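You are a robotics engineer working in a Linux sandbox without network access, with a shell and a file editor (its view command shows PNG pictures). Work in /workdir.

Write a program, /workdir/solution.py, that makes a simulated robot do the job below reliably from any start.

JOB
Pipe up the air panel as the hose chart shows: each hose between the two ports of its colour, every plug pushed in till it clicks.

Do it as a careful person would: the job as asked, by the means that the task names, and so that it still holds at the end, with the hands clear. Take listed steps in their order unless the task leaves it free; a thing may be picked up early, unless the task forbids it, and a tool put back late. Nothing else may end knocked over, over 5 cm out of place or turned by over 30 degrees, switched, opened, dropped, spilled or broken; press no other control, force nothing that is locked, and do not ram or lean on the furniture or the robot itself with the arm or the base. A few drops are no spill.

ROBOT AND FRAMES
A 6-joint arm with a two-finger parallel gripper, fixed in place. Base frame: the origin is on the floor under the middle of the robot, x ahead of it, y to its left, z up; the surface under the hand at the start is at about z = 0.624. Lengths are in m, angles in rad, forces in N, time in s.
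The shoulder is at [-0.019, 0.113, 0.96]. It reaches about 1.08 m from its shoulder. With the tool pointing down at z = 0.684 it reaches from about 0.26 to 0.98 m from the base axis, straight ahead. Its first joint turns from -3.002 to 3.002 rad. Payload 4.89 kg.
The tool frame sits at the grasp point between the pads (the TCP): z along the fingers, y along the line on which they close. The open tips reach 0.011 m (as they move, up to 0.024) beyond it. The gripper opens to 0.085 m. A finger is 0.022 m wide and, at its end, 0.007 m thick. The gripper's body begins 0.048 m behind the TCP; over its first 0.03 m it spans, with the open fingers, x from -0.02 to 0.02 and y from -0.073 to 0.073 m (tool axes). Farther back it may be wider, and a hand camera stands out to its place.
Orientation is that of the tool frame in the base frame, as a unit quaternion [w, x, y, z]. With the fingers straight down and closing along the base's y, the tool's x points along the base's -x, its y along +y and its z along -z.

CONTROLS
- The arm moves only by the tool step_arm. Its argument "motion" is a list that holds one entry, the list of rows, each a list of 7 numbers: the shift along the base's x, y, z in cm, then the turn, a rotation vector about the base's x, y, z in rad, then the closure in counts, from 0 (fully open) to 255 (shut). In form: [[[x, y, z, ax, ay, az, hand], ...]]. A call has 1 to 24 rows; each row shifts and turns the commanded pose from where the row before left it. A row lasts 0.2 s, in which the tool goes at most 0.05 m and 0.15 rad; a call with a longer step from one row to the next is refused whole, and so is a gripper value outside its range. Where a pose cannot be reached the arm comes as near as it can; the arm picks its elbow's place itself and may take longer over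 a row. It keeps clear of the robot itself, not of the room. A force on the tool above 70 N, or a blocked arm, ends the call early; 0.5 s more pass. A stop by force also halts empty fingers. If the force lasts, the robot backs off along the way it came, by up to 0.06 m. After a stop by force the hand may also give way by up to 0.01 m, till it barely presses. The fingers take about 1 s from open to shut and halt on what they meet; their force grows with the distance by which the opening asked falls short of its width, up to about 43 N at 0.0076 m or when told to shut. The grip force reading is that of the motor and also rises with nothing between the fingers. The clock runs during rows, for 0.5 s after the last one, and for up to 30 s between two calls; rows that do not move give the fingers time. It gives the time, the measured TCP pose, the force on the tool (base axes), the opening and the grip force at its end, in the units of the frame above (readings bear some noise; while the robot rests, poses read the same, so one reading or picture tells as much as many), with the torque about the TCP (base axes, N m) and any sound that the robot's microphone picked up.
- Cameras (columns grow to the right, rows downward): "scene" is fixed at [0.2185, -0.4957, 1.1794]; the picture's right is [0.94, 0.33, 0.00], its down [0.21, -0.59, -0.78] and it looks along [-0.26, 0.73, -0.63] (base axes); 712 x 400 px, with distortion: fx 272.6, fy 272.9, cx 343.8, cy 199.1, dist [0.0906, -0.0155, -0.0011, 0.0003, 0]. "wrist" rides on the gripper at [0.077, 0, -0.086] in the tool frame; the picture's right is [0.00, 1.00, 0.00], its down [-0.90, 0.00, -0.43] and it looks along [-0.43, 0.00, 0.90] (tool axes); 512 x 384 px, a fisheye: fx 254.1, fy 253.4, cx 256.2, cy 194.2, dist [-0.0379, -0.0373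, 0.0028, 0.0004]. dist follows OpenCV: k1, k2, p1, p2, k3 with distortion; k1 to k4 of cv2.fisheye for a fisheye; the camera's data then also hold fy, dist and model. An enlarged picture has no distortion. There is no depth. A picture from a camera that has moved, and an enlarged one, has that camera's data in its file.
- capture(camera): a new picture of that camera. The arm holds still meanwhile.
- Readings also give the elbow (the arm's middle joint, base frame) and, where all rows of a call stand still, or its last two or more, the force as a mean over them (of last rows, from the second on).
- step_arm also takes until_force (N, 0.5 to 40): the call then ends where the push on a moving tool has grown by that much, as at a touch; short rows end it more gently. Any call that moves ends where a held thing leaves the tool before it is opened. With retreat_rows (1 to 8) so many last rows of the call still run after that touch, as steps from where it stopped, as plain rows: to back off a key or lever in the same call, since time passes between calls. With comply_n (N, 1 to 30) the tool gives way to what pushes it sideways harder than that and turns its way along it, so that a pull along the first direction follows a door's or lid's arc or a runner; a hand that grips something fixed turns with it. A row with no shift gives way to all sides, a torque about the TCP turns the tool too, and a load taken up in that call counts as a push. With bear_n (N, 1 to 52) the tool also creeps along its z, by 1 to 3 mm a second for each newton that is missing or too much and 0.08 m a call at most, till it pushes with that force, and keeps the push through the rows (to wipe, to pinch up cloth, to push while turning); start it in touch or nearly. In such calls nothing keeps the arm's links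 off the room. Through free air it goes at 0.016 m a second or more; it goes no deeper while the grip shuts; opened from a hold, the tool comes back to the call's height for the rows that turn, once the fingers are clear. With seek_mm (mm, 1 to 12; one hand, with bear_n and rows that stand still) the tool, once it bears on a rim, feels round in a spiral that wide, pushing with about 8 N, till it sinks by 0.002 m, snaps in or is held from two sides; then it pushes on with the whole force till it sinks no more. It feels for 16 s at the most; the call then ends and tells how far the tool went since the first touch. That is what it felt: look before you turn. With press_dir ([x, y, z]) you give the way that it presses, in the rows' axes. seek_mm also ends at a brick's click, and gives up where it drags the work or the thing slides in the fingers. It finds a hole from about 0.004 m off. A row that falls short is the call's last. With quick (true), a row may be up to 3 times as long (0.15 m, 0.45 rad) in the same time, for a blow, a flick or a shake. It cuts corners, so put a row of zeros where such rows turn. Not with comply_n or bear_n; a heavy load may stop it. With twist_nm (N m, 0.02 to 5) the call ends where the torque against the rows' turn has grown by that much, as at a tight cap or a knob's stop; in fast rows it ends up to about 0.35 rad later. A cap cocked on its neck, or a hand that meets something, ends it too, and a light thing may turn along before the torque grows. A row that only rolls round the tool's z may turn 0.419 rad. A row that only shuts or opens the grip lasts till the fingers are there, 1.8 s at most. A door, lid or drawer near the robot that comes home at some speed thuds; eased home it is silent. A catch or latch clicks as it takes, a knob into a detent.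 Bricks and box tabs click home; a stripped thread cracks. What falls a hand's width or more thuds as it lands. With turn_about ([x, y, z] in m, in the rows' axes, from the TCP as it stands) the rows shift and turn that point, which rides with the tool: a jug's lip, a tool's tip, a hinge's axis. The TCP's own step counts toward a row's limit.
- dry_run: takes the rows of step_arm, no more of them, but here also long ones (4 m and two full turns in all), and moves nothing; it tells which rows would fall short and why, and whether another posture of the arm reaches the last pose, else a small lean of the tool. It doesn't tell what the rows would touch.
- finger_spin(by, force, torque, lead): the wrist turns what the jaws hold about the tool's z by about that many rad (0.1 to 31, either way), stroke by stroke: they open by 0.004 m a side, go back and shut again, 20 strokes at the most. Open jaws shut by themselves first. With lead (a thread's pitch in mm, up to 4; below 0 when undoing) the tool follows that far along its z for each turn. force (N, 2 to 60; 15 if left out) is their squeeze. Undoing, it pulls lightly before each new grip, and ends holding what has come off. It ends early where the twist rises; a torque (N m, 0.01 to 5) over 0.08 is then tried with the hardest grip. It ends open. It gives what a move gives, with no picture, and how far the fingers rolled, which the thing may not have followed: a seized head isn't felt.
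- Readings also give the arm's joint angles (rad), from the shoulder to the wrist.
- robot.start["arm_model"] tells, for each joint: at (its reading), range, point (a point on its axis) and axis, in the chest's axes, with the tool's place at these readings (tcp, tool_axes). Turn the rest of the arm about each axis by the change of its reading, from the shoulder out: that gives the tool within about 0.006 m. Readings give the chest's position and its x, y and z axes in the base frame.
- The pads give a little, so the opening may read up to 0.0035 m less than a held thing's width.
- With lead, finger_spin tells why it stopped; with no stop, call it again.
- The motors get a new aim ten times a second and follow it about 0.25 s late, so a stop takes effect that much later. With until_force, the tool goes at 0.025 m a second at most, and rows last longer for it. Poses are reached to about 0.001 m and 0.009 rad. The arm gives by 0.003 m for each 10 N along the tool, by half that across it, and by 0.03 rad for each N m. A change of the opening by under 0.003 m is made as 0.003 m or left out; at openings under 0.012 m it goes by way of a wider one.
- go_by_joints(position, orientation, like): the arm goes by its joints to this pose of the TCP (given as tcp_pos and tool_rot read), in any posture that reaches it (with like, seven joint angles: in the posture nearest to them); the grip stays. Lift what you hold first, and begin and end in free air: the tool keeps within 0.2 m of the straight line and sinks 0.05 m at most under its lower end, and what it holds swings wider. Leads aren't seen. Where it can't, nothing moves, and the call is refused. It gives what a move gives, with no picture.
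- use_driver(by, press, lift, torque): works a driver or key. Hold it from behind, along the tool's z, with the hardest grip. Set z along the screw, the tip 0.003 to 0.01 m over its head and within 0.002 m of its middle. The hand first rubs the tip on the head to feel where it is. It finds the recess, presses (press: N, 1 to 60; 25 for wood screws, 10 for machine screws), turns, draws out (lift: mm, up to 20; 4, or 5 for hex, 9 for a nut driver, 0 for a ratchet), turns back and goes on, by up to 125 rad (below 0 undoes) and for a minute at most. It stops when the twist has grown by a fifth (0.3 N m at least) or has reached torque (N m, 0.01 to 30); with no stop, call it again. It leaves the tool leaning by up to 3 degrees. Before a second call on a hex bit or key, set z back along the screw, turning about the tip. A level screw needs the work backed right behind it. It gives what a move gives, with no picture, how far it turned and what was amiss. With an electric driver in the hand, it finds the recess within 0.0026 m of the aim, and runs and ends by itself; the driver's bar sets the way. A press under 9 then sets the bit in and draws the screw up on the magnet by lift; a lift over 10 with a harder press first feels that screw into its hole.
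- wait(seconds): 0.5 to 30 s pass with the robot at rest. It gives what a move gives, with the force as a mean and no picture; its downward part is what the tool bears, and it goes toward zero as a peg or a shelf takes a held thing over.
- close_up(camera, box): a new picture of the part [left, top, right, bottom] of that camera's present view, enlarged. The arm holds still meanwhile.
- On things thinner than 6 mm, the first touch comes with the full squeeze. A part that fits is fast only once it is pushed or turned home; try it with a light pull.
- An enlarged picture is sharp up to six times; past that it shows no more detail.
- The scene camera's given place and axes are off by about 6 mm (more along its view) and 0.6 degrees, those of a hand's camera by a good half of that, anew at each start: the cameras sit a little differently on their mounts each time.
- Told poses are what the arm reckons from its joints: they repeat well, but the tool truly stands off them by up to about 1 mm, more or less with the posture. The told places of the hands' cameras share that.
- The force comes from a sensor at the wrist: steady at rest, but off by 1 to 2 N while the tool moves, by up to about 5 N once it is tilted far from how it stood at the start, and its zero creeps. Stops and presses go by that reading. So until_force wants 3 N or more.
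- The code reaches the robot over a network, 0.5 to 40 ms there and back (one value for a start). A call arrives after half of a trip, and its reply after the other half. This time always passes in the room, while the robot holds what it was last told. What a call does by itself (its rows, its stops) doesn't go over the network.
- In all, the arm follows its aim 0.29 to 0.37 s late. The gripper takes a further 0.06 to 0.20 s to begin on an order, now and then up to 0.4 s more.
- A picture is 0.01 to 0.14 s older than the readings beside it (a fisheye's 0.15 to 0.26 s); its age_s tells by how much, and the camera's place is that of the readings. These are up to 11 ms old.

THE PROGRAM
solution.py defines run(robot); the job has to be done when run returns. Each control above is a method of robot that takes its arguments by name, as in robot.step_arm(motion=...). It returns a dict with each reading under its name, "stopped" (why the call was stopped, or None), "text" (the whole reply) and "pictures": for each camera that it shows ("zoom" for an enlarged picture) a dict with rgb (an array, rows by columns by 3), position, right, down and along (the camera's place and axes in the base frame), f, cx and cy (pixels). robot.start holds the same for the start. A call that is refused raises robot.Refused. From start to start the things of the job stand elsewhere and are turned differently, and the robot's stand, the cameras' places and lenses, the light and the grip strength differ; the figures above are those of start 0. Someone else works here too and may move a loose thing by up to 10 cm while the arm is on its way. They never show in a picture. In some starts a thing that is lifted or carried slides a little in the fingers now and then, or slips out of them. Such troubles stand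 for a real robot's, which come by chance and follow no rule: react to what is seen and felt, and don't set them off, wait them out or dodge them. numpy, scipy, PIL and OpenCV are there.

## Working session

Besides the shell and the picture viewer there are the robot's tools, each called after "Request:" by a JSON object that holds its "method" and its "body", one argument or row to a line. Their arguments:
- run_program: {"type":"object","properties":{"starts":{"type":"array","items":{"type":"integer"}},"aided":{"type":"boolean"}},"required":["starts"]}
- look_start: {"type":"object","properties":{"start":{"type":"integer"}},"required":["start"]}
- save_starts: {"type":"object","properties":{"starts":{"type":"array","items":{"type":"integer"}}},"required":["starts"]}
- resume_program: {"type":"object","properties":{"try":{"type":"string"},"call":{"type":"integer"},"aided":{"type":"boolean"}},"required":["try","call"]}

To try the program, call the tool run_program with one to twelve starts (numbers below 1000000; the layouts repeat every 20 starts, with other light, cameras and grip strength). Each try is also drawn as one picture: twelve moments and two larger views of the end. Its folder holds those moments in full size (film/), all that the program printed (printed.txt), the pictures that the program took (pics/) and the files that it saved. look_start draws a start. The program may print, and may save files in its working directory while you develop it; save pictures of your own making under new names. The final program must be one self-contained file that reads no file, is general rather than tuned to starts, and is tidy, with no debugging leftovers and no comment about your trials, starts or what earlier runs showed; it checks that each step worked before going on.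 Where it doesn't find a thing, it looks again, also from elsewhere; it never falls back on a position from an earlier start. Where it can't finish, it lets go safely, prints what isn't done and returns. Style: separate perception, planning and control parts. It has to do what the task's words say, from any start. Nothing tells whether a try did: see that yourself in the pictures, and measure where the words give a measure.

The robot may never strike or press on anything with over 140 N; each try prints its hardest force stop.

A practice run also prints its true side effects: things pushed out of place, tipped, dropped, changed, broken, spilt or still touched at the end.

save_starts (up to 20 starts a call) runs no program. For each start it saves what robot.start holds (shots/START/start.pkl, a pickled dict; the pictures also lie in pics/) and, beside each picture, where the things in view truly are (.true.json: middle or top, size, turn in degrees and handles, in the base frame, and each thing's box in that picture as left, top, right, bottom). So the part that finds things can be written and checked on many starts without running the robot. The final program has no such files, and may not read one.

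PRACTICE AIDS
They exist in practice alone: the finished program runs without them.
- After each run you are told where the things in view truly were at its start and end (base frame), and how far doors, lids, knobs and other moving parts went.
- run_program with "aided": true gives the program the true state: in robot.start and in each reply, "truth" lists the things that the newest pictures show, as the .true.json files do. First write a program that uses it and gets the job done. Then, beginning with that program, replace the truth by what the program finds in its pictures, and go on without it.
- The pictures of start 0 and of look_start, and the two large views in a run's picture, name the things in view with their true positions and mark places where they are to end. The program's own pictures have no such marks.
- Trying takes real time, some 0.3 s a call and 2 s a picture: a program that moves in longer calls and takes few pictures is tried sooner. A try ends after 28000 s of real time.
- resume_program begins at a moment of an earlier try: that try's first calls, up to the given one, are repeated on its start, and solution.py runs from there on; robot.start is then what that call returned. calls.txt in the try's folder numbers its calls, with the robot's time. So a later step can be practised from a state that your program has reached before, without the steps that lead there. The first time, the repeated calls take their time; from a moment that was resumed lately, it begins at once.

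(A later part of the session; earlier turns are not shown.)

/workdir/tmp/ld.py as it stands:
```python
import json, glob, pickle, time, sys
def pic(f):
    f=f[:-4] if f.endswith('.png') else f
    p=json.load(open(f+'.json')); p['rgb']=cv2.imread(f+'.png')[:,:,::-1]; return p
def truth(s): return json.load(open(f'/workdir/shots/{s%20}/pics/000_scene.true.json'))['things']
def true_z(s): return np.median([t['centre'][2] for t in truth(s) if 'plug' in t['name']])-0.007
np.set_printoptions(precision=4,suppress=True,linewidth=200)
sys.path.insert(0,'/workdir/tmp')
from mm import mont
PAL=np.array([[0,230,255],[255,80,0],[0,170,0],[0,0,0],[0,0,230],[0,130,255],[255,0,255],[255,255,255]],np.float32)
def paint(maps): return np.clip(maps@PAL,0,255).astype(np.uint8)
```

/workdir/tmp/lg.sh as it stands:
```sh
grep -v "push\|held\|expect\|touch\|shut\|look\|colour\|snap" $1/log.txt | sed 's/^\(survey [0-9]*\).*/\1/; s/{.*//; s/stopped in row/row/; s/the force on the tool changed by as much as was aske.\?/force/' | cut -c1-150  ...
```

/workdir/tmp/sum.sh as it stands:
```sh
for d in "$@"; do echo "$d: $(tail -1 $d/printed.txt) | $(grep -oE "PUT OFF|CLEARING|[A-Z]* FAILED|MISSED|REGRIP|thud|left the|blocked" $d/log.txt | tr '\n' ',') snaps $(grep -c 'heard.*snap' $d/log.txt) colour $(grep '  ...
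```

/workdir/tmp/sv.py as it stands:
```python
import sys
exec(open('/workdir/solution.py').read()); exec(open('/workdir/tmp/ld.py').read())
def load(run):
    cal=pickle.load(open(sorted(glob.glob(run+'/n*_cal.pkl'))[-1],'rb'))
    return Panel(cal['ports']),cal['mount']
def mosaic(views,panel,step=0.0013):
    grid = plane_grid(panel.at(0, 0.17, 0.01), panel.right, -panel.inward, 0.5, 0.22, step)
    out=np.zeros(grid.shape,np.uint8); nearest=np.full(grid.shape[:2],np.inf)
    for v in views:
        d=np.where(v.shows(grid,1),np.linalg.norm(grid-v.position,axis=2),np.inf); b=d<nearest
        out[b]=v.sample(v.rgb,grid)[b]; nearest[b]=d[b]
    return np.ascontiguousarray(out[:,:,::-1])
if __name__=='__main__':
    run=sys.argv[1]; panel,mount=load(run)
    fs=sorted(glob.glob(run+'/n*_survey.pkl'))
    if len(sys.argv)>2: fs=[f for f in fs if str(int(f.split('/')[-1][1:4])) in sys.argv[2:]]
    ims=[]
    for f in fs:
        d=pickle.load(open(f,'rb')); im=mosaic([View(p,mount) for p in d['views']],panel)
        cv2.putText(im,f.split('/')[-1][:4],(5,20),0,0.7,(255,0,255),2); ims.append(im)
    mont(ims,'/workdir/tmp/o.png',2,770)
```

Request:
{"method": "run_program", "body": {
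  "starts": [60,61,63,64,65,67,70,71,73,76,77,79]
}}

```text
start 60: the program ran to its end; ended at 1252 s after 669 calls; force stops 0; side effects: none; picture: runs/018_start60/film.png
truly, at the start (base frame, m): yellow hose middle [0.205, 0.537, 0.632]; yellow plug middle [0.31, 0.625, 0.635], turned -63.0 degrees; yellow plug middle [0.339, 0.567, 0.635], turned -63.0 degrees; blue hose middle [0.323, 0.455, 0.632]; blue plug middle [0.41, 0.561, 0.635], turned -53.0 degrees; blue plug middle [0.448, 0.51, 0.635], turned -53.0 degrees; green hose middle [0.396, 0.385, 0.632]; green plug middle [0.495, 0.48, 0.635], turned -59.0 degrees; green plug middle [0.527, 0.425, 0.635], turned -59.0 degrees; black hose middle [0.52, 0.284, 0.632]; black plug middle [0.592, 0.401, 0.635], turned -45.0 degrees; black plug middle [0.637, 0.355, 0.635], turned -45.0 degrees; red hose middle [0.617, 0.193, 0.634]; red plug middle [0.686, 0.308, 0.635], turned -44.0 degrees; red plug middle [0.719, 0.281, 0.635], turned -36.0 degrees; orange hose middle [0.602, 0.124, 0.633]
truly, at the end (base frame, m): yellow hose middle [0.509, 0.352, 0.652]; yellow plug middle [0.551, 0.488, 0.673], turned -40.0 degrees; yellow plug middle [0.635, 0.416, 0.673], turned -41.0 degrees; blue hose middle [0.434, 0.434, 0.653]; blue plug middle [0.415, 0.605, 0.673], turned -39.0 degrees; blue plug middle [0.604, 0.442, 0.673], turned -42.0 degrees; green hose middle [0.659, 0.223, 0.655]; green plug middle [0.695, 0.364, 0.673], turned -40.0 degrees; green plug middle [0.794, 0.279, 0.673], turned -41.0 degrees; black hose middle [0.324, 0.513, 0.653]; black plug middle [0.354, 0.657, 0.673], turned -40.0 degrees; black plug middle [0.468, 0.56, 0.673], turned -41.0 degrees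; red hose middle [0.622, 0.256, 0.652]; red plug middle [0.665, 0.39, 0.673], turned -40.0 degrees; red plug middle [0.748, 0.318, 0.673], turned -41.0 degrees; orange hose middle [0.37, 0.476, 0.659]
Done: every plug clicked into its port and is seen there.
rounds 15

start 61: the program ran to its end; ended at 1234 s after 664 calls; force stops 0; side effects: none; picture: runs/018_start61/film.png
truly, at the start (base frame, m): yellow hose middle [0.141, 0.69, 0.622]; yellow plug middle [0.221, 0.802, 0.625], turned -49.0 degrees; yellow plug middle [0.263, 0.754, 0.625], turned -49.0 degrees; blue hose middle [0.273, 0.534, 0.622]; blue plug middle [0.281, 0.67, 0.625], turned -17.0 degrees; blue plug middle [0.342, 0.652, 0.625], turned -17.0 degrees; green hose middle [0.327, 0.534, 0.625]; green plug middle [0.393, 0.648, 0.627], turned 157.0 degrees; green plug middle [0.445, 0.581, 0.625], turned 105.0 degrees; black hose middle [0.445, 0.418, 0.622]; black plug middle [0.493, 0.538, 0.625], turned -39.0 degrees; black plug middle [0.535, 0.525, 0.625], turned -29.0 degrees; red hose middle [0.558, 0.371, 0.624]; red plug middle [0.575, 0.505, 0.625], turned -21.0 degrees; red plug middle [0.626, 0.49, 0.625], turned -17.0 degrees; orange hose middle [0.599, 0.33, 0.624]
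truly, at the end (base frame, m): yellow hose middle [0.438, 0.537, 0.642]; yellow plug middle [0.484, 0.672, 0.663], turned -42.0 degrees; yellow plug middle [0.565, 0.598, 0.663], turned -42.0 degrees; blue hose middle [0.365, 0.621, 0.643]; blue plug middle [0.35, 0.792, 0.663], turned -41.0 degrees; blue plug middle [0.535, 0.625, 0.663], turned -44.0 degrees; green hose middle [0.585, 0.405, 0.647]; green plug middle [0.721, 0.458, 0.663], turned 137.0 degrees; green plug middle [0.625, 0.544, 0.663], turned 139.0 degrees; black hose middle [0.26, 0.7, 0.642]; black plug middle [0.291, 0.846, 0.663], turned -42.0 degrees; black plug middle [0.402, 0.746, 0.663], turned -43.0 degrees; red hose middle [0.548, 0.438, 0.642]; red plug middle [0.595, 0.571, 0.663], turned -42.0 degrees; red plug middle [0.676, 0.498, 0.663], turned -42.0 degrees; orange hose middle [0.302, 0.665, 0.649]
Done: every plug clicked into its port and is seen there.
rounds 15

start 63: the program ran to its end; ended at 1572 s after 847 calls; force stops 0; side effects: none; picture: runs/018_start63/film.png
truly, at the start (base frame, m): yellow hose middle [0.201, 0.594, 0.631]; yellow plug middle [0.213, 0.726, 0.634], turned -11.0 degrees; yellow plug middle [0.276, 0.714, 0.634], turned -11.0 degrees; blue hose middle [0.24, 0.511, 0.631]; blue plug middle [0.271, 0.644, 0.634], turned -27.0 degrees; blue plug middle [0.328, 0.615, 0.634], turned -27.0 degrees; green hose middle [0.352, 0.45, 0.632]; green plug middle [0.413, 0.576, 0.634], turned -39.0 degrees; green plug middle [0.455, 0.532, 0.634], turned -35.0 degrees; black hose middle [0.396, 0.39, 0.632]; black plug middle [0.482, 0.491, 0.634], turned -57.0 degrees; black plug middle [0.528, 0.443, 0.634], turned -56.0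 degrees; red hose middle [0.494, 0.258, 0.631]; red plug middle [0.531, 0.389, 0.634], turned -29.0 degrees; red plug middle [0.587, 0.358, 0.634], turned -29.0 degrees; orange hose middle [0.621, 0.232, 0.631]
truly, at the end (base frame, m): yellow hose middle [0.441, 0.461, 0.651]; yellow plug middle [0.495, 0.585, 0.672], turned -40.0 degrees; yellow plug middle [0.578, 0.513, 0.672], turned -42.0 degrees; blue hose middle [0.378, 0.531, 0.652]; blue plug middle [0.36, 0.703, 0.672], turned -39.0 degrees; blue plug middle [0.548, 0.539, 0.672], turned -43.0 degrees; green hose middle [0.601, 0.321, 0.653]; green plug middle [0.639, 0.46, 0.672], turned -41.0 degrees; green plug middle [0.737, 0.375, 0.672], turned -41.0 degrees; black hose middle [0.272, 0.609, 0.651]; black plug middle [0.299, 0.755, 0.672], turned -40.0 degrees; black plug middle [0.412, 0.657, 0.672], turned -42.0 degrees; red hose middle [0.564, 0.353, 0.651]; red plug middle [0.608, 0.486, 0.672], turned -41.0 degrees; red plug middle [0.691, 0.414, 0.672], turned -42.0 degrees; orange hose middle [0.314, 0.574, 0.654]
Done: every plug clicked into its port and is seen there.
rounds 20

start 64: the program ran to its end; ended at 2484 s after 1448 calls; force stops 0; side effects: none; picture: runs/018_start64/film.png
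truly, at the start (base frame, m): yellow hose middle [0.099, 0.594, 0.633]; yellow plug middle [0.207, 0.679, 0.636], turned -65.0 degrees; yellow plug middle [0.234, 0.621, 0.636], turned -65.0 degrees; blue hose middle [0.223, 0.449, 0.635]; blue plug middle [0.324, 0.547, 0.636], turned -61.0 degrees; blue plug middle [0.366, 0.455, 0.636], turned -74.0 degrees; green hose middle [0.317, 0.433, 0.633]; green plug middle [0.384, 0.554, 0.636], turned -43.0 degrees; green plug middle [0.437, 0.502, 0.636], turned -46.0 degrees; black hose middle [0.431, 0.319, 0.634]; black plug middle [0.447, 0.455, 0.636], turned -20.0 degrees; black plug middle [0.512, 0.432, 0.636], turned -23.0 degrees; red hose middle [0.409, 0.298, 0.637]; red plug middle [0.512, 0.375, 0.636], turned 131.0 degrees; red plug middle [0.54, 0.314, 0.636], turned 95.0 degrees; orange hose middle [0.567, 0.19, 0.633]
truly, at the end (base frame, m): yellow hose middle [0.435, 0.427, 0.653]; yellow plug middle [0.493, 0.555, 0.674], turned -46.0 degrees; yellow plug middle [0.568, 0.475, 0.674], turned -47.0 degrees; blue hose middle [0.377, 0.519, 0.662]; blue plug middle [0.54, 0.504, 0.674], turned 132.0 degrees; blue plug middle [0.37, 0.686, 0.674], turned 134.0 degrees; green hose middle [0.562, 0.299, 0.655]; green plug middle [0.623, 0.417, 0.673], turned -46.0 degrees; green plug middle [0.712, 0.323, 0.674], turned -48.0 degrees; black hose middle [0.272, 0.601, 0.654]; black plug middle [0.315, 0.744, 0.674], turned -46.0 degrees; black plug middle [0.417, 0.636, 0.674], turned -47.0 degrees; red hose middle [0.539, 0.317, 0.652]; red plug middle [0.596, 0.446, 0.674], turned -46.0 degrees; red plug middle [0.671, 0.367, 0.674], turned -47.0 degrees; orange hose middle [0.311, 0.563, 0.653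]
Done: every plug clicked into its port and is seen there.
rounds 44

start 65: the program ran to its end; ended at 1272 s after 688 calls; force stops 0; side effects: none; picture: runs/018_start65/film.png
truly, at the start (base frame, m): yellow hose middle [0.274, 0.516, 0.62]; yellow plug middle [0.283, 0.652, 0.623], turned -21.0 degrees; yellow plug middle [0.346, 0.635, 0.623], turned -17.0 degrees; blue hose middle [0.295, 0.41, 0.621]; blue plug middle [0.367, 0.521, 0.623], turned 153.0 degrees; blue plug middle [0.403, 0.475, 0.625], turned 113.0 degrees; green hose middle [0.406, 0.309, 0.623]; green plug middle [0.43, 0.438, 0.623], turned -22.0 degrees; green plug middle [0.445, 0.437, 0.623], turned -6.0 degrees; black hose middle [0.436, 0.259, 0.621]; black plug middle [0.523, 0.359, 0.623], turned 143.0 degrees; black plug middle [0.563, 0.279, 0.624], turned 92.0 degrees; red hose middle [0.505, 0.185, 0.62]; red plug middle [0.602, 0.282, 0.623], turned -59.0 degrees; red plug middle [0.636, 0.227, 0.623], turned -59.0 degrees; orange hose middle [0.522, 0.081, 0.62]
truly, at the end (base frame, m): yellow hose middle [0.473, 0.343, 0.641]; yellow plug middle [0.543, 0.466, 0.661], turned -51.0 degrees; yellow plug middle [0.611, 0.38, 0.661], turned -52.0 degrees; blue hose middle [0.416, 0.436, 0.641]; blue plug middle [0.586, 0.411, 0.661], turned 127.0 degrees; blue plug middle [0.431, 0.606, 0.661], turned 130.0 degrees; green hose middle [0.599, 0.187, 0.641]; green plug middle [0.661, 0.317, 0.661], turned -51.0 degrees; green plug middle [0.742, 0.216, 0.661], turned -52.0 degrees; black hose middle [0.327, 0.53, 0.643]; black plug middle [0.474, 0.552, 0.661], turned 128.0 degrees; black plug middle [0.381, 0.669, 0.661], turned 128.0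 degrees; red hose middle [0.568, 0.225, 0.64]; red plug middle [0.636, 0.348, 0.661], turned -51.0 degrees; red plug middle [0.704, 0.262, 0.661], turned -52.0 degrees; orange hose middle [0.363, 0.488, 0.64]
Done: every plug clicked into its port and is seen there.
rounds 16

start 67: the program ran to its end; ended at 1507 s after 797 calls; force stops 0; side effects: none; picture: runs/018_start67/film.png
truly, at the start (base frame, m): yellow hose middle [0.165, 0.563, 0.63]; yellow plug middle [0.169, 0.7, 0.633], turned -15.0 degrees; yellow plug middle [0.231, 0.684, 0.633], turned -15.0 degrees; blue hose middle [0.198, 0.486, 0.633]; blue plug middle [0.264, 0.592, 0.635], turned 157.0 degrees; blue plug middle [0.307, 0.562, 0.633], turned 119.0 degrees; green hose middle [0.297, 0.41, 0.63]; green plug middle [0.38, 0.517, 0.633], turned -50.0 degrees; green plug middle [0.416, 0.477, 0.633], turned -50.0 degrees; black hose middle [0.383, 0.379, 0.63]; black plug middle [0.477, 0.478, 0.633], turned -58.0 degrees; black plug middle [0.512, 0.424, 0.633], turned -57.0 degrees; red hose middle [0.504, 0.266, 0.632]; red plug middle [0.573, 0.388, 0.633], turned -41.0 degrees; red plug middle [0.612, 0.343, 0.633], turned -39.0 degrees; orange hose middle [0.501, 0.17, 0.633]
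truly, at the end (base frame, m): yellow hose middle [0.454, 0.401, 0.651]; yellow plug middle [0.494, 0.537, 0.671], turned -38.0 degrees; yellow plug middle [0.58, 0.469, 0.671], turned -39.0 degrees; blue hose middle [0.377, 0.479, 0.652]; blue plug middle [0.548, 0.494, 0.671], turned 140.0 degrees; blue plug middle [0.353, 0.649, 0.671], turned 144.0 degrees; green hose middle [0.612, 0.278, 0.65]; green plug middle [0.643, 0.419, 0.671], turned -38.0 degrees; green plug middle [0.744, 0.338, 0.671], turned -39.0 degrees; black hose middle [0.269, 0.551, 0.652]; black plug middle [0.29, 0.698, 0.671], turned -37.0 degrees; black plug middle [0.407, 0.606, 0.671], turned -39.0 degrees; red hose middle [0.572, 0.308, 0.656]; red plug middle [0.697, 0.376, 0.671], turned 142.0 degrees; red plug middle [0.611, 0.444, 0.671], turned 142.0 degrees; orange hose middle [0.313, 0.518, 0.654]
Done: every plug clicked into its port and is seen there.
rounds 17

start 70: the program ran to its end; ended at 1245 s after 657 calls; force stops 0; side effects: none; picture: runs/018_start70/film.png
truly, at the start (base frame, m): yellow hose middle [0.309, 0.563, 0.627]; yellow plug middle [0.333, 0.698, 0.628], turned -22.0 degrees; yellow plug middle [0.395, 0.672, 0.628], turned -27.0 degrees; blue hose middle [0.29, 0.536, 0.629]; blue plug middle [0.418, 0.573, 0.629], turned -86.0 degrees; blue plug middle [0.424, 0.539, 0.628], turned -76.0 degrees; green hose middle [0.396, 0.468, 0.625]; green plug middle [0.506, 0.549, 0.628], turned -67.0 degrees; green plug middle [0.531, 0.49, 0.628], turned -67.0 degrees; black hose middle [0.526, 0.361, 0.627]; black plug middle [0.594, 0.479, 0.628], turned -42.0 degrees; black plug middle [0.634, 0.442, 0.628], turned -42.0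 degrees; red hose middle [0.543, 0.285, 0.627]; red plug middle [0.667, 0.337, 0.628], turned -80.0 degrees; red plug middle [0.679, 0.285, 0.628], turned -78.0 degrees; orange hose middle [0.715, 0.112, 0.625]
truly, at the end (base frame, m): yellow hose middle [0.547, 0.399, 0.646]; yellow plug middle [0.612, 0.525, 0.666], turned -50.0 degrees; yellow plug middle [0.682, 0.44, 0.666], turned -51.0 degrees; blue hose middle [0.487, 0.493, 0.648]; blue plug middle [0.656, 0.472, 0.666], turned 128.0 degrees; blue plug middle [0.498, 0.664, 0.666], turned 131.0 degrees; green hose middle [0.674, 0.245, 0.648]; green plug middle [0.733, 0.378, 0.666], turned -50.0 degrees; green plug middle [0.815, 0.278, 0.666], turned -51.0 degrees; black hose middle [0.396, 0.586, 0.647]; black plug middle [0.447, 0.726, 0.666], turned -51.0 degrees; black plug middle [0.542, 0.611, 0.666], turned -51.0 degrees; red hose middle [0.643, 0.283, 0.645]; red plug middle [0.707, 0.409, 0.666], turned -50.0 degrees; red plug middle [0.777, 0.324, 0.666], turned -51.0 degrees; orange hose middle [0.433, 0.545, 0.646]
Done: every plug clicked into its port and is seen there.
rounds 14

start 71: the program ran to its end; ended at 1505 s after 793 calls; force stops 0; side effects: none; picture: runs/018_start71/film.png
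truly, at the start (base frame, m): yellow hose middle [0.35, 0.469, 0.619]; yellow plug middle [0.319, 0.61, 0.62], turned 2.0 degrees; yellow plug middle [0.42, 0.591, 0.62], turned -18.0 degrees; blue hose middle [0.378, 0.382, 0.618]; blue plug middle [0.471, 0.481, 0.622], turned -53.0 degrees; blue plug middle [0.501, 0.438, 0.62], turned -52.0 degrees; green hose middle [0.404, 0.48, 0.621]; green plug middle [0.527, 0.542, 0.619], turned -74.0 degrees; green plug middle [0.538, 0.486, 0.62], turned -76.0 degrees; black hose middle [0.52, 0.323, 0.617]; black plug middle [0.585, 0.444, 0.62], turned -41.0 degrees; black plug middle [0.633, 0.402, 0.62], turned -41.0 degrees; red hose middle [0.588, 0.187, 0.617]; red plug middle [0.635, 0.318, 0.62], turned -29.0 degrees; red plug middle [0.669, 0.289, 0.62], turned -24.0 degrees; orange hose middle [0.658, 0.075, 0.618]
truly, at the end (base frame, m): yellow hose middle [0.578, 0.37, 0.648]; yellow plug middle [0.635, 0.498, 0.658], turned -45.0 degrees; yellow plug middle [0.713, 0.419, 0.658], turned 140.0 degrees; blue hose middle [0.513, 0.455, 0.636]; blue plug middle [0.509, 0.625, 0.658], turned -43.0 degrees; blue plug middle [0.684, 0.448, 0.657], turned -47.0 degrees; green hose middle [0.722, 0.225, 0.639]; green plug middle [0.769, 0.362, 0.658], turned -45.0 degrees; green plug middle [0.86, 0.27, 0.658], turned -46.0 degrees; black hose middle [0.412, 0.54, 0.635]; black plug middle [0.453, 0.682, 0.658], turned -44.0 degrees; black plug middle [0.558, 0.576, 0.657], turned -46.0 degrees; red hose middle [0.687, 0.26, 0.636]; red plug middle [0.741, 0.391, 0.658], turned -45.0 degrees; red plug middle [0.818, 0.313, 0.658], turned -46.0 degrees; orange hose middle [0.454, 0.501, 0.641]
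Done: every plug clicked into its port and is seen there.
rounds 19

start 73: the program ran to its end; ended at 1125 s after 615 calls; force stops 0; side effects: none; picture: runs/018_start73/film.png
truly, at the start (base frame, m): yellow hose middle [0.231, 0.704, 0.633]; yellow plug middle [0.333, 0.796, 0.636], turned -61.0 degrees; yellow plug middle [0.364, 0.74, 0.636], turned -61.0 degrees; blue hose middle [0.395, 0.592, 0.633]; blue plug middle [0.445, 0.72, 0.636], turned -35.0 degrees; blue plug middle [0.497, 0.683, 0.636], turned -35.0 degrees; green hose middle [0.465, 0.454, 0.633]; green plug middle [0.498, 0.587, 0.636], turned -27.0 degrees; green plug middle [0.555, 0.558, 0.636], turned -27.0 degrees; black hose middle [0.549, 0.41, 0.633]; black plug middle [0.611, 0.533, 0.636], turned -40.0 degrees; black plug middle [0.66, 0.491, 0.636], turned -40.0 degrees; red hose middle [0.605, 0.27, 0.633]; red plug middle [0.649, 0.387, 0.636], turned -19.0 degrees; red plug middle [0.71, 0.366, 0.636], turned -19.0 degrees; orange hose middle [0.623, 0.177, 0.633]
truly, at the end (base frame, m): yellow hose middle [0.555, 0.468, 0.653]; yellow plug middle [0.619, 0.594, 0.674], turned -50.0 degrees; yellow plug middle [0.69, 0.509, 0.674], turned -51.0 degrees; blue hose middle [0.495, 0.56, 0.654]; blue plug middle [0.505, 0.732, 0.674], turned -49.0 degrees; blue plug middle [0.664, 0.54, 0.674], turned -52.0 degrees; green hose middle [0.682, 0.315, 0.654]; green plug middle [0.741, 0.448, 0.674], turned -50.0 degrees; green plug middle [0.824, 0.348, 0.674], turned -51.0 degrees; black hose middle [0.402, 0.655, 0.654]; black plug middle [0.454, 0.794, 0.674], turned -50.0 degrees; black plug middle [0.549, 0.679, 0.674], turned -51.0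 degrees; red hose middle [0.637, 0.376, 0.653]; red plug middle [0.715, 0.478, 0.674], turned -50.0 degrees; red plug middle [0.785, 0.394, 0.674], turned -51.0 degrees; orange hose middle [0.441, 0.611, 0.656]
Done: every plug clicked into its port and is seen there.
rounds 13

start 76: the program ran to its end; ended at 1279 s after 681 calls; force stops 0; side effects: none; picture: runs/018_start76/film.png
truly, at the start (base frame, m): yellow hose middle [0.25, 0.417, 0.62]; yellow plug middle [0.358, 0.502, 0.623], turned -65.0 degrees; yellow plug middle [0.385, 0.444, 0.623], turned -65.0 degrees; blue hose middle [0.342, 0.37, 0.62]; blue plug middle [0.443, 0.465, 0.623], turned -63.0 degrees; blue plug middle [0.472, 0.408, 0.623], turned -63.0 degrees; green hose middle [0.424, 0.282, 0.62]; green plug middle [0.511, 0.389, 0.623], turned -53.0 degrees; green plug middle [0.55, 0.338, 0.623], turned -52.0 degrees; black hose middle [0.508, 0.211, 0.62]; black plug middle [0.606, 0.307, 0.623], turned -59.0 degrees; black plug middle [0.639, 0.252, 0.623], turned -59.0 degrees; red hose middle [0.565, 0.031, 0.62]; red plug middle [0.604, 0.154, 0.623], turned -34.0 degrees; red plug middle [0.663, 0.135, 0.623], turned -33.0 degrees; orange hose middle [0.609, -0.021, 0.623]
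truly, at the end (base frame, m): yellow hose middle [0.54, 0.241, 0.639]; yellow plug middle [0.607, 0.366, 0.661], turned -51.0 degrees; yellow plug middle [0.676, 0.28, 0.661], turned -52.0 degrees; blue hose middle [0.483, 0.332, 0.642]; blue plug middle [0.494, 0.506, 0.661], turned -50.0 degrees; blue plug middle [0.65, 0.311, 0.661], turned -53.0 degrees; green hose middle [0.664, 0.087, 0.641]; green plug middle [0.726, 0.217, 0.661], turned -51.0 degrees; green plug middle [0.807, 0.116, 0.661], turned -52.0 degrees; black hose middle [0.391, 0.428, 0.641]; black plug middle [0.444, 0.568, 0.661], turned -51.0 degrees; black plug middle [0.538, 0.452, 0.661], turned -52.0 degrees; red hose middle [0.633, 0.125, 0.64]; red plug middle [0.701, 0.249, 0.661], turned -51.0 degrees; red plug middle [0.77, 0.163, 0.661], turned -52.0 degrees; orange hose middle [0.427, 0.387, 0.641]
Done: every plug clicked into its port and is seen there.
rounds 15

start 77: the program ran to its end; ended at 1237 s after 649 calls; force stops 0; side effects: none; picture: runs/018_start77/film.png
truly, at the start (base frame, m): yellow hose middle [0.21, 0.476, 0.63]; yellow plug middle [0.254, 0.605, 0.633], turned -31.0 degrees; yellow plug middle [0.309, 0.573, 0.633], turned -35.0 degrees; blue hose middle [0.324, 0.47, 0.63]; blue plug middle [0.408, 0.579, 0.633], turned -52.0 degrees; blue plug middle [0.447, 0.527, 0.633], turned -52.0 degrees; green hose middle [0.412, 0.326, 0.631]; green plug middle [0.448, 0.459, 0.633], turned -28.0 degrees; green plug middle [0.492, 0.432, 0.634], turned -21.0 degrees; black hose middle [0.462, 0.33, 0.632]; black plug middle [0.562, 0.423, 0.633], turned -59.0 degrees; black plug middle [0.59, 0.376, 0.633], turned -58.0 degrees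; red hose middle [0.544, 0.163, 0.63]; red plug middle [0.585, 0.293, 0.633], turned -31.0 degrees; red plug middle [0.64, 0.26, 0.633], turned -31.0 degrees; orange hose middle [0.59, 0.037, 0.63]
truly, at the end (base frame, m): yellow hose middle [0.471, 0.383, 0.652]; yellow plug middle [0.537, 0.51, 0.671], turned -50.0 degrees; yellow plug middle [0.606, 0.425, 0.671], turned -51.0 degrees; blue hose middle [0.411, 0.478, 0.65]; blue plug middle [0.422, 0.649, 0.671], turned -49.0 degrees; blue plug middle [0.581, 0.456, 0.671], turned -52.0 degrees; green hose middle [0.597, 0.232, 0.651]; green plug middle [0.657, 0.363, 0.671], turned -50.0 degrees; green plug middle [0.74, 0.263, 0.671], turned -51.0 degrees; black hose middle [0.32, 0.571, 0.655]; black plug middle [0.467, 0.595, 0.672], turned 129.0 degrees; black plug middle [0.371, 0.711, 0.671], turned 129.0 degrees; red hose middle [0.566, 0.27, 0.651]; red plug middle [0.632, 0.394, 0.671], turned -50.0 degrees; red plug middle [0.702, 0.309, 0.671], turned -51.0 degrees; orange hose middle [0.357, 0.529, 0.651]
Done: every plug clicked into its port and is seen there.
rounds 14

start 79: the program ran to its end; ended at 1342 s after 727 calls; force stops 0; side effects: none; picture: runs/018_start79/film.png
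truly, at the start (base frame, m): yellow hose middle [0.085, 0.588, 0.626]; yellow plug middle [0.197, 0.667, 0.629], turned -68.0 degrees; yellow plug middle [0.22, 0.611, 0.629], turned -66.0 degrees; blue hose middle [0.205, 0.546, 0.626]; blue plug middle [0.301, 0.643, 0.629], turned -56.0 degrees; blue plug middle [0.334, 0.59, 0.629], turned -58.0 degrees; green hose middle [0.329, 0.446, 0.626]; green plug middle [0.413, 0.554, 0.629], turned -51.0 degrees; green plug middle [0.453, 0.504, 0.629], turned -51.0 degrees; black hose middle [0.419, 0.383, 0.626]; black plug middle [0.505, 0.49, 0.629], turned -52.0 degrees; black plug middle [0.544, 0.439, 0.629], turned -52.0 degrees; red hose middle [0.548, 0.32, 0.626]; red plug middle [0.606, 0.444, 0.629], turned -39.0 degrees; red plug middle [0.656, 0.404, 0.629], turned -39.0 degrees; orange hose middle [0.552, 0.191, 0.626]
truly, at the end (base frame, m): yellow hose middle [0.47, 0.443, 0.647]; yellow plug middle [0.513, 0.579, 0.667], turned -40.0 degrees; yellow plug middle [0.596, 0.507, 0.667], turned -41.0 degrees; blue hose middle [0.395, 0.525, 0.645]; blue plug middle [0.377, 0.696, 0.667], turned -39.0 degrees; blue plug middle [0.566, 0.533, 0.667], turned -43.0 degrees; green hose middle [0.621, 0.315, 0.646]; green plug middle [0.657, 0.454, 0.667], turned -40.0 degrees; green plug middle [0.755, 0.37, 0.667], turned -41.0 degrees; black hose middle [0.29, 0.601, 0.647]; black plug middle [0.316, 0.748, 0.667], turned -40.0 degrees; black plug middle [0.43, 0.651, 0.667], turned -42.0 degrees; red hose middle [0.582, 0.347, 0.65]; red plug middle [0.627, 0.481, 0.667], turned -41.0 degrees; red plug middle [0.71, 0.409, 0.667], turned -41.0 degrees; orange hose middle [0.332, 0.567, 0.65]
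Done: every plug clicked into its port and is seen there.
rounds 17
```

```bash
cd /workdir && bash tmp/sum.sh runs/018_* | cut -c1-600; bash tmp/lg.sh runs/018_start64 | sed 's/plan .* STEP/STEP/' | cut -c1-260
```

```text
runs/018_start60: rounds 15 | thud,PICK FAILED,CLEARING, snaps 12 colour 0.96 sits 0.5 margin  0.34  hold  3.2
runs/018_start61: rounds 15 | PUT OFF,CLEARING,thud, snaps 12 colour 1.0 sits 0.7 margin  0.26  hold  3.1
runs/018_start63: rounds 20 | PUT OFF,MISSED,left the,MISSED,PLUG FAILED,CLEARING,thud,thud,left the,CARRY FAILED,thud,left the,CARRY FAILED,CLEARING,thud, snaps 12 colour 0.12 sits 0.7 margin       stop stopped in row 5: the held thing left the tool; the commanded pose is  1334.8 [ 1.5  0.4 -0.3] z 0.896 hold       stop stopped in row 5: the held thing left the tool; the commanded pose is  1334.8 [ 1.5  0.4 -0.3] z 0.896
runs/018_start64: rounds 44 | CLEARING,PICK FAILED,CLEARING,PICK FAILED,CLEARING,PICK FAILED,CLEARING,PICK FAILED,CLEARING,PUT OFF,CLEARING,CARRY FAILED,CLEARING,PICK FAILED,CLEARING,PICK FAILED,CLEARING,CARRY FAILED,CLEARING,CARRY FAILED,CLEARING,PICK FAILED,PUT OFF,PUT OFF,PUT OFF,PUT OFF,CLEARING,CARRY FAILED,CLEARING,CARRY FAILED,CLEARING,CARRY FAILED,CLEARING,PICK FAILED,CLEARING,CARRY FAILED,CARRY FAILED,PICK FAILED,CARRY FAILED,thud,CARRY FAILED,PUT OFF,PUT OFF,PUT OFF,CLEARING,CLEARING, snaps 12 colour 0.98 sits 0.5 margin  0.37  hold  3.3
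runs/018_start65: rounds 16 | PUT OFF,PUT OFF,CLEARING, snaps 12 colour 1.0 sits 0.5 margin  0.28  hold  3.2
runs/018_start67: rounds 17 | MISSED,MISSED,MISSED,MISSED,MISSED,MISSED,PLUG FAILED,PUT OFF,PUT OFF,CLEARING, snaps 12 colour 0.73 sits 0.6 margin  0.03  hold  3.0
runs/018_start70: rounds 14 | PLUG FAILED, snaps 12 colour 0.84 sits 0.6 margin  0.30  hold  3.2
runs/018_start71: rounds 19 | PUT OFF,left the,CARRY FAILED,CLEARING,CLEARING,thud,CLEARING, snaps 12 colour 0.95 sits 0.6 margin       stop stopped in row 2: the held thing left the tool; the commanded pose is  790.1 [-0.3 -0.1 -0.2] z 0.705 hold       stop stopped in row 2: the held thing left the tool; the commanded pose is  790.1 [-0.3 -0.1 -0.2] z 0.705
runs/018_start73: rounds 13 |  snaps 12 colour 1.0 sits 0.5 margin  0.28  hold  3.2
runs/018_start76: rounds 15 | CLEARING,thud, snaps 12 colour 0.83 sits 0.7 margin  0.26  hold  3.1
runs/018_start77: rounds 14 |  snaps 12 colour 0.77 sits 0.6 margin  0.31  hold  3.0
runs/018_start79: rounds 17 | PLUG FAILED,thud,PUT OFF,PUT OFF,CLEARING, snaps 12 colour 0.92 sits 0.4 margin  0.14  hold  2.8
row score 10.455489402706956 54 fit [7, 5, 4, 5, 5, 5, 5, 5, 4, 5] rms mm 0.17 [ 3.5 -1.3 -3. -2.4 1.6 -4.5] bench 0.6283 chart votes 
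 2 STEP black to None 0.425 from [0.015 0.114 0.007] 43.3 plug h 7.0 pitch 0.1 score 1.37 r 7 open 26.0 side 0.0 swerve 0 cost 0.0 stop row 3: force105.7 [-0.3 -0.4 0.7] z 0.666 
 4 STEP red to 10 0.09 from [0.186 0.159 0.007] 122.2 plug h 7.0 pitch 0.6 score 1.46 r 7 open 26.0 side 0.0 swerve 0 cost 0.0 
 7 STEP red to 8 None from [0.081 0.105 0.007] 221.6 plug h 7.0 pitch -0.0 score 1.42 r 7 open 26.0 side 0.0 swerve 0 cost 0.0 
 10 STEP green to 11 0.05 from [-0.03 0.09 0.007] 293.2 plug h 7.0 pitch 0.1 score 1.50 r 7 open 26.0 side 0.0 swerve 0 cost 0.0 
 13 STEP green to 9 None from [0.087 0.195 0.007] 392.3 plug h 7.0 pitch -0.2 score 1.47 r 7 open 26.0 side 0.0 swerve 0 cost 1.0 stop row 8: force413.0 [0.6 0.5 0.8] z 0.653 
 16 STEP yellow to 7 -0.06 from [-0.258 0.156 0.007] 467.3 plug h 7.0 pitch -0.0 score 1.43 r 7 open 26.0 side 0.0 swerve 0 cost 0.0 stop row 8: force485.2 [-0.3 -0.6 1. ] z 0.653 
 19 STEP yellow to 5 None from [-0.068 0.11 0.007] 566.5 plug h 7.0 pitch -1.0 score 1.36 r 7 open 26.0 side 0.0 swerve 0 cost 13.0 
 22 STEP blue to 6 -0.115 from [-0.159 0.134 0.007] 637.7 plug h 7.6 pitch 4.5 score 1.42 r 7 open 26.0 side 0.0 swerve 0 cost 3.0 
 25 STEP blue to 2 None from [0.082 0.007 0.007] 739.8 plug h 7.0 pitch 0.0 score 0.00 r 3 open 18.0 side 0.0 swerve 28 cost 41.1 CLEARING -0.1 None stop row 15: the force on the tool changed by as much as was ask 755.4 [0.21 0.17 7.59] z 0.683 PICK FAILED 
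 27 STEP blue to 2 None from [0.087 0.006 0.007] 772.0 plug h 7.0 pitch 0.0 score 0.00 r 3 open 18.0 side 0.0 swerve 28 cost 40.4 CLEARING -0.1 None stop row 14: the force on the tool changed by as much as was ask 787.8 [-3.7 -1.5 4.2] z 0.686 PICK FAILED 
 29 STEP blue to 2 None from [0.082 0.008 0.007] 804.0 plug h 7.0 pitch 0.0 score 0.00 r 3 open 18.0 side 0.0 swerve 28 cost 40.2 CLEARING -0.1 None PICK FAILED 
 31 STEP orange to 1 -0.11 from [0.262 0.074 0.007] 850.1 plug h 7.0 pitch 0.1 score 1.48 r 7 open 26.0 side 0.0 swerve 0 cost 1.2 
 34 STEP orange to 4 None from [-0.091 0.134 0.007] 955.0 plug h 7.0 pitch 0.4 score 1.51 r 7 open 26.0 side 0.0 swerve 0 cost 0.0 
 37 STEP black to 3 -0.315 from [0.412 0.104 0.007] 1028.0 plug h 7.0 pitch 0.7 score 1.39 r 7 open 26.0 side 0.0 swerve 0 cost 0.0 
 40 STEP black to 0 None from [-0.289 0.125 0.007] 1131.3 plug h 7.0 pitch 0.1 score 1.32 r 7 open 26.0 side 0.0 swerve 0 cost 0.0 
 43 STEP blue to None None from [0.1 0.216 0.003] 1203.4 plug h 3.0 pitch -0.0 score 0.00 r 3 open 13.5 side 2.3 swerve 8 cost 39.3 CLEARING -0.055 None stop row 4: force1226.5 [-0.6 0.1 1.2] z 0.659 PICK FAILED 
 45 STEP blue to None None from [0.085 0.213 0.003] 1247.6 plug h 3.0 pitch -0.0 score 0.00 r 3 open 18.0 side 0.0 swerve 0 cost 23.4 CLEARING -0.055 None stop row 5: force1293.0 [-0.44 -0.64 4.61] z 0.660 
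 47 STEP blue to 2 None from [0.153 0.042 0.007] 1310.7 plug h 47.8 pitch 4.0 score 1.39 None PUT OFF 
 49 STEP blue to 2 None from [0.141 0.044 0.007] 1332.0 plug h 48.1 pitch 4.2 score 1.41 r 3 open 17.5 side 0.3 swerve 0 cost 91.3 CLEARING 0.2 None stop row 2: force1357.1 [ 2.9 2.2 -2.4] z 0.719 CARRY FAILED 0.0048 
 51 STEP blue to 2 None from [0.133 0.03 0.007] 1378.3 plug h 7.0 pitch 0.0 score 0.00 r 3 open 17.0 side 0.5 swerve 22 cost 43.4 CLEARING 0.2 None PICK FAILED 
 53 STEP blue to 2 None from [0.136 0.011 0.007] 1420.2 plug h 7.0 pitch 0.0 score 0.00 r 3 open 18.0 side 0.0 swerve 24 cost 43.0 CLEARING 0.155 None PICK FAILED 
 55 STEP blue to None None from [0.1 0.198 0.003] 1461.9 plug h 3.0 pitch -0.0 score 0.00 r 3 open 18.0 side 0.0 swerve 0 cost 23.3 CLEARING 0.2 None stop row 3: force1492.6 [ 0.8 3.5 -1.9] z 0.727 CARRY FAILED 0.0048 
 57 STEP blue to None None from [0.085 0.207 0.003] 1518.6 plug h 3.0 pitch -0.0 score 0.00 r 3 open 18.0 side 0.0 swerve 0 cost 23.4 CLEARING 0.2 None stop row 4: force1550.5 [ 0.6 2.6 -1.2] z 0.731 CARRY FAILED 0.0048 
 59 STEP blue to 2 None from [0.148 0.005 0.007] 1577.4 plug h 40.3 pitch -11.4 score 1.11 r 3 open 18.0 side 0.0 swerve 22 cost 103.1 CLEARING 0.2 None PICK FAILED 
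 61 STEP blue to 2 None from [0.172 0.019 0.007] 1618.4 plug h 13.5 pitch -20.1 score 0.89 None PUT OFF 
 63 STEP blue to 2 None from [0.172 0.019 0.007] 1641.3 plug h 11.2 pitch -20.8 score 0.89 None PUT OFF 
 65 STEP blue to 2 None from [0.174 0.019 0.007] 1663.9 plug h 11.2 pitch -20.6 score 0.88 None PUT OFF 
 67 STEP blue to 2 None from [0.172 0.019 0.007] 1685.8 plug h 11.1 pitch -20.4 score 0.89 None PUT OFF 
 69 STEP blue to None None from [0.106 0.183 0.003] 1708.7 plug h 3.0 pitch -0.0 score 0.00 r 3 open 18.0 side 0.0 swerve 0 cost 23.5 CLEARING 0.2 None stop row 2: force1738.1 [ 1.4 4.9 -2.4] z 0.723 CARRY FAILED 0.0048 stop row 4: force1741.9 [0.61 2.43 1.75]
 71 STEP blue to None None from [0.097 0.132 0.003] 1763.7 plug h 3.0 pitch -0.0 score 0.00 r 3 open 18.0 side 0.0 swerve 0 cost 26.1 CLEARING 0.2 None stop row 6: force1794.9 [-1.5 7.2 -3.2] z 0.737 CARRY FAILED 0.0051 stop row 5: force1799.0 [-0.28 4.96 1.23
 73 STEP blue to None None from [0.073 0.225 0.003] 1816.6 plug h 3.0 pitch -0.0 score 0.00 r 3 open 18.0 side 0.0 swerve 0 cost 24.8 CLEARING 0.2 None stop row 2: force1847.0 [ 0.8 5.1 -1.8] z 0.724 CARRY FAILED 0.0051 
 75 STEP blue to 2 None from [0.147 0.026 0.007] 1873.2 plug h 40.7 pitch -9.4 score 1.24 r 3 open 18.0 side 0.0 swerve 22 cost 94.0 CLEARING 0.2 None stop row 5: force1894.1 [-0.5 1.5 0.4] z 0.653 PICK FAILED 
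 77 STEP blue to 2 None from [0.186 0.036 0.007] 1914.4 plug h 9.6 pitch -13.1 score 1.25 r 3 open 18.0 side 0.0 swerve 12 cost 65.3 CLEARING 0.15 None 
 79 STEP blue to 2 None from [0.178 0.074 0.007] 1966.8 plug h 10.8 pitch -18.8 score 1.04 r 7 open 26.0 side 0.0 swerve -26 cost 13.0 stop row 3: force1999.5 [ 2.7 -1.5 -1. ] z 0.738 CARRY FAILED 0.0133 stop row 3: force2002.5 [ 0.3 -0.8 0.7] z 0.689 
 81 STEP blue to 2 None from [0.204 0.113 0.007] 2020.6 plug h 9.9 pitch -14.5 score 1.14 r 7 open 26.0 side 0.0 swerve 6 cost 4.5 stop row 3: force2053.8 [ 3.9 0.6 -2.7] z 0.737 CARRY FAILED 0.0136 stop row 4: force2057.8 [-0.3 0.3 0.8] z 0.663 
 83 STEP blue to 2 None from [0.171 0.073 0.007] 2076.5 plug h 11.2 pitch -20.6 score 1.02 r 7 open 26.0 side 0.0 swerve -26 cost 13.1 stop row 7: force2097.5 [-0.6 -3.5 2.6] z 0.667 PICK FAILED 
 85 STEP blue to 2 None from [0.171 0.066 0.007] 2114.3 plug h 11.0 pitch -19.7 score 1.07 r 7 open 26.0 side 0.0 swerve -26 cost 13.1 stop row 3: force2147.6 [ 0.8 -0.5 -1.7] z 0.736 CARRY FAILED 0.0133 stop row 3: force2150.8 [ 0.5 -0.4 0.5] z 0.683 heard th
 87 STEP blue to 2 None from [0.202 0.102 0.007] 2168.1 plug h 9.5 pitch -13.0 score 1.16 r 7 open 26.0 side 0.0 swerve 0 cost 0.0 stop row 3: force2201.6 [ 2.8 -0.5 -2.4] z 0.738 CARRY FAILED 0.0133 stop row 3: force2205.5 [ 1. -0.4 0.2] z 0.668 
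 89 STEP blue to 2 None from [0.158 0.047 0.007] 2224.0 plug h 10.7 pitch -18.1 score 1.04 None PUT OFF 
 91 STEP blue to 2 None from [0.156 0.049 0.007] 2246.1 plug h 10.6 pitch -17.9 score 1.05 None PUT OFF 
 93 STEP blue to 2 None from [0.156 0.049 0.007] 2268.8 plug h 10.6 pitch -18.0 score 1.04 None PUT OFF 
 95 STEP blue to None None from [0.019 0.162 0.003] 2291.6 plug h 3.0 pitch -0.0 score 0.00 r 3 open 18.0 side 0.0 swerve 0 cost 23.3 CLEARING 0.185 None stop row 3: force2327.0 [-0.6 -0.1 0. ] z 0.682 
 97 STEP blue to None None from [0.172 0.165 0.003] 2343.7 plug h 3.0 pitch -0.0 score 0.00 r 3 open 18.0 side 0.0 swerve 0 cost 24.1 CLEARING -0.13 None 
 99 STEP blue to 2 None from [0.015 0.059 0.007] 2407.1 plug h 8.6 pitch -8.8 score 1.31 r 7 open 26.0 side 0.0 swerve 0 cost 2.8 
 102 
```

```bash
cd /workdir && python3 tmp/sv.py runs/018_start64 22 25 43 47 61 79 97 99
```

```text
(no output)
```

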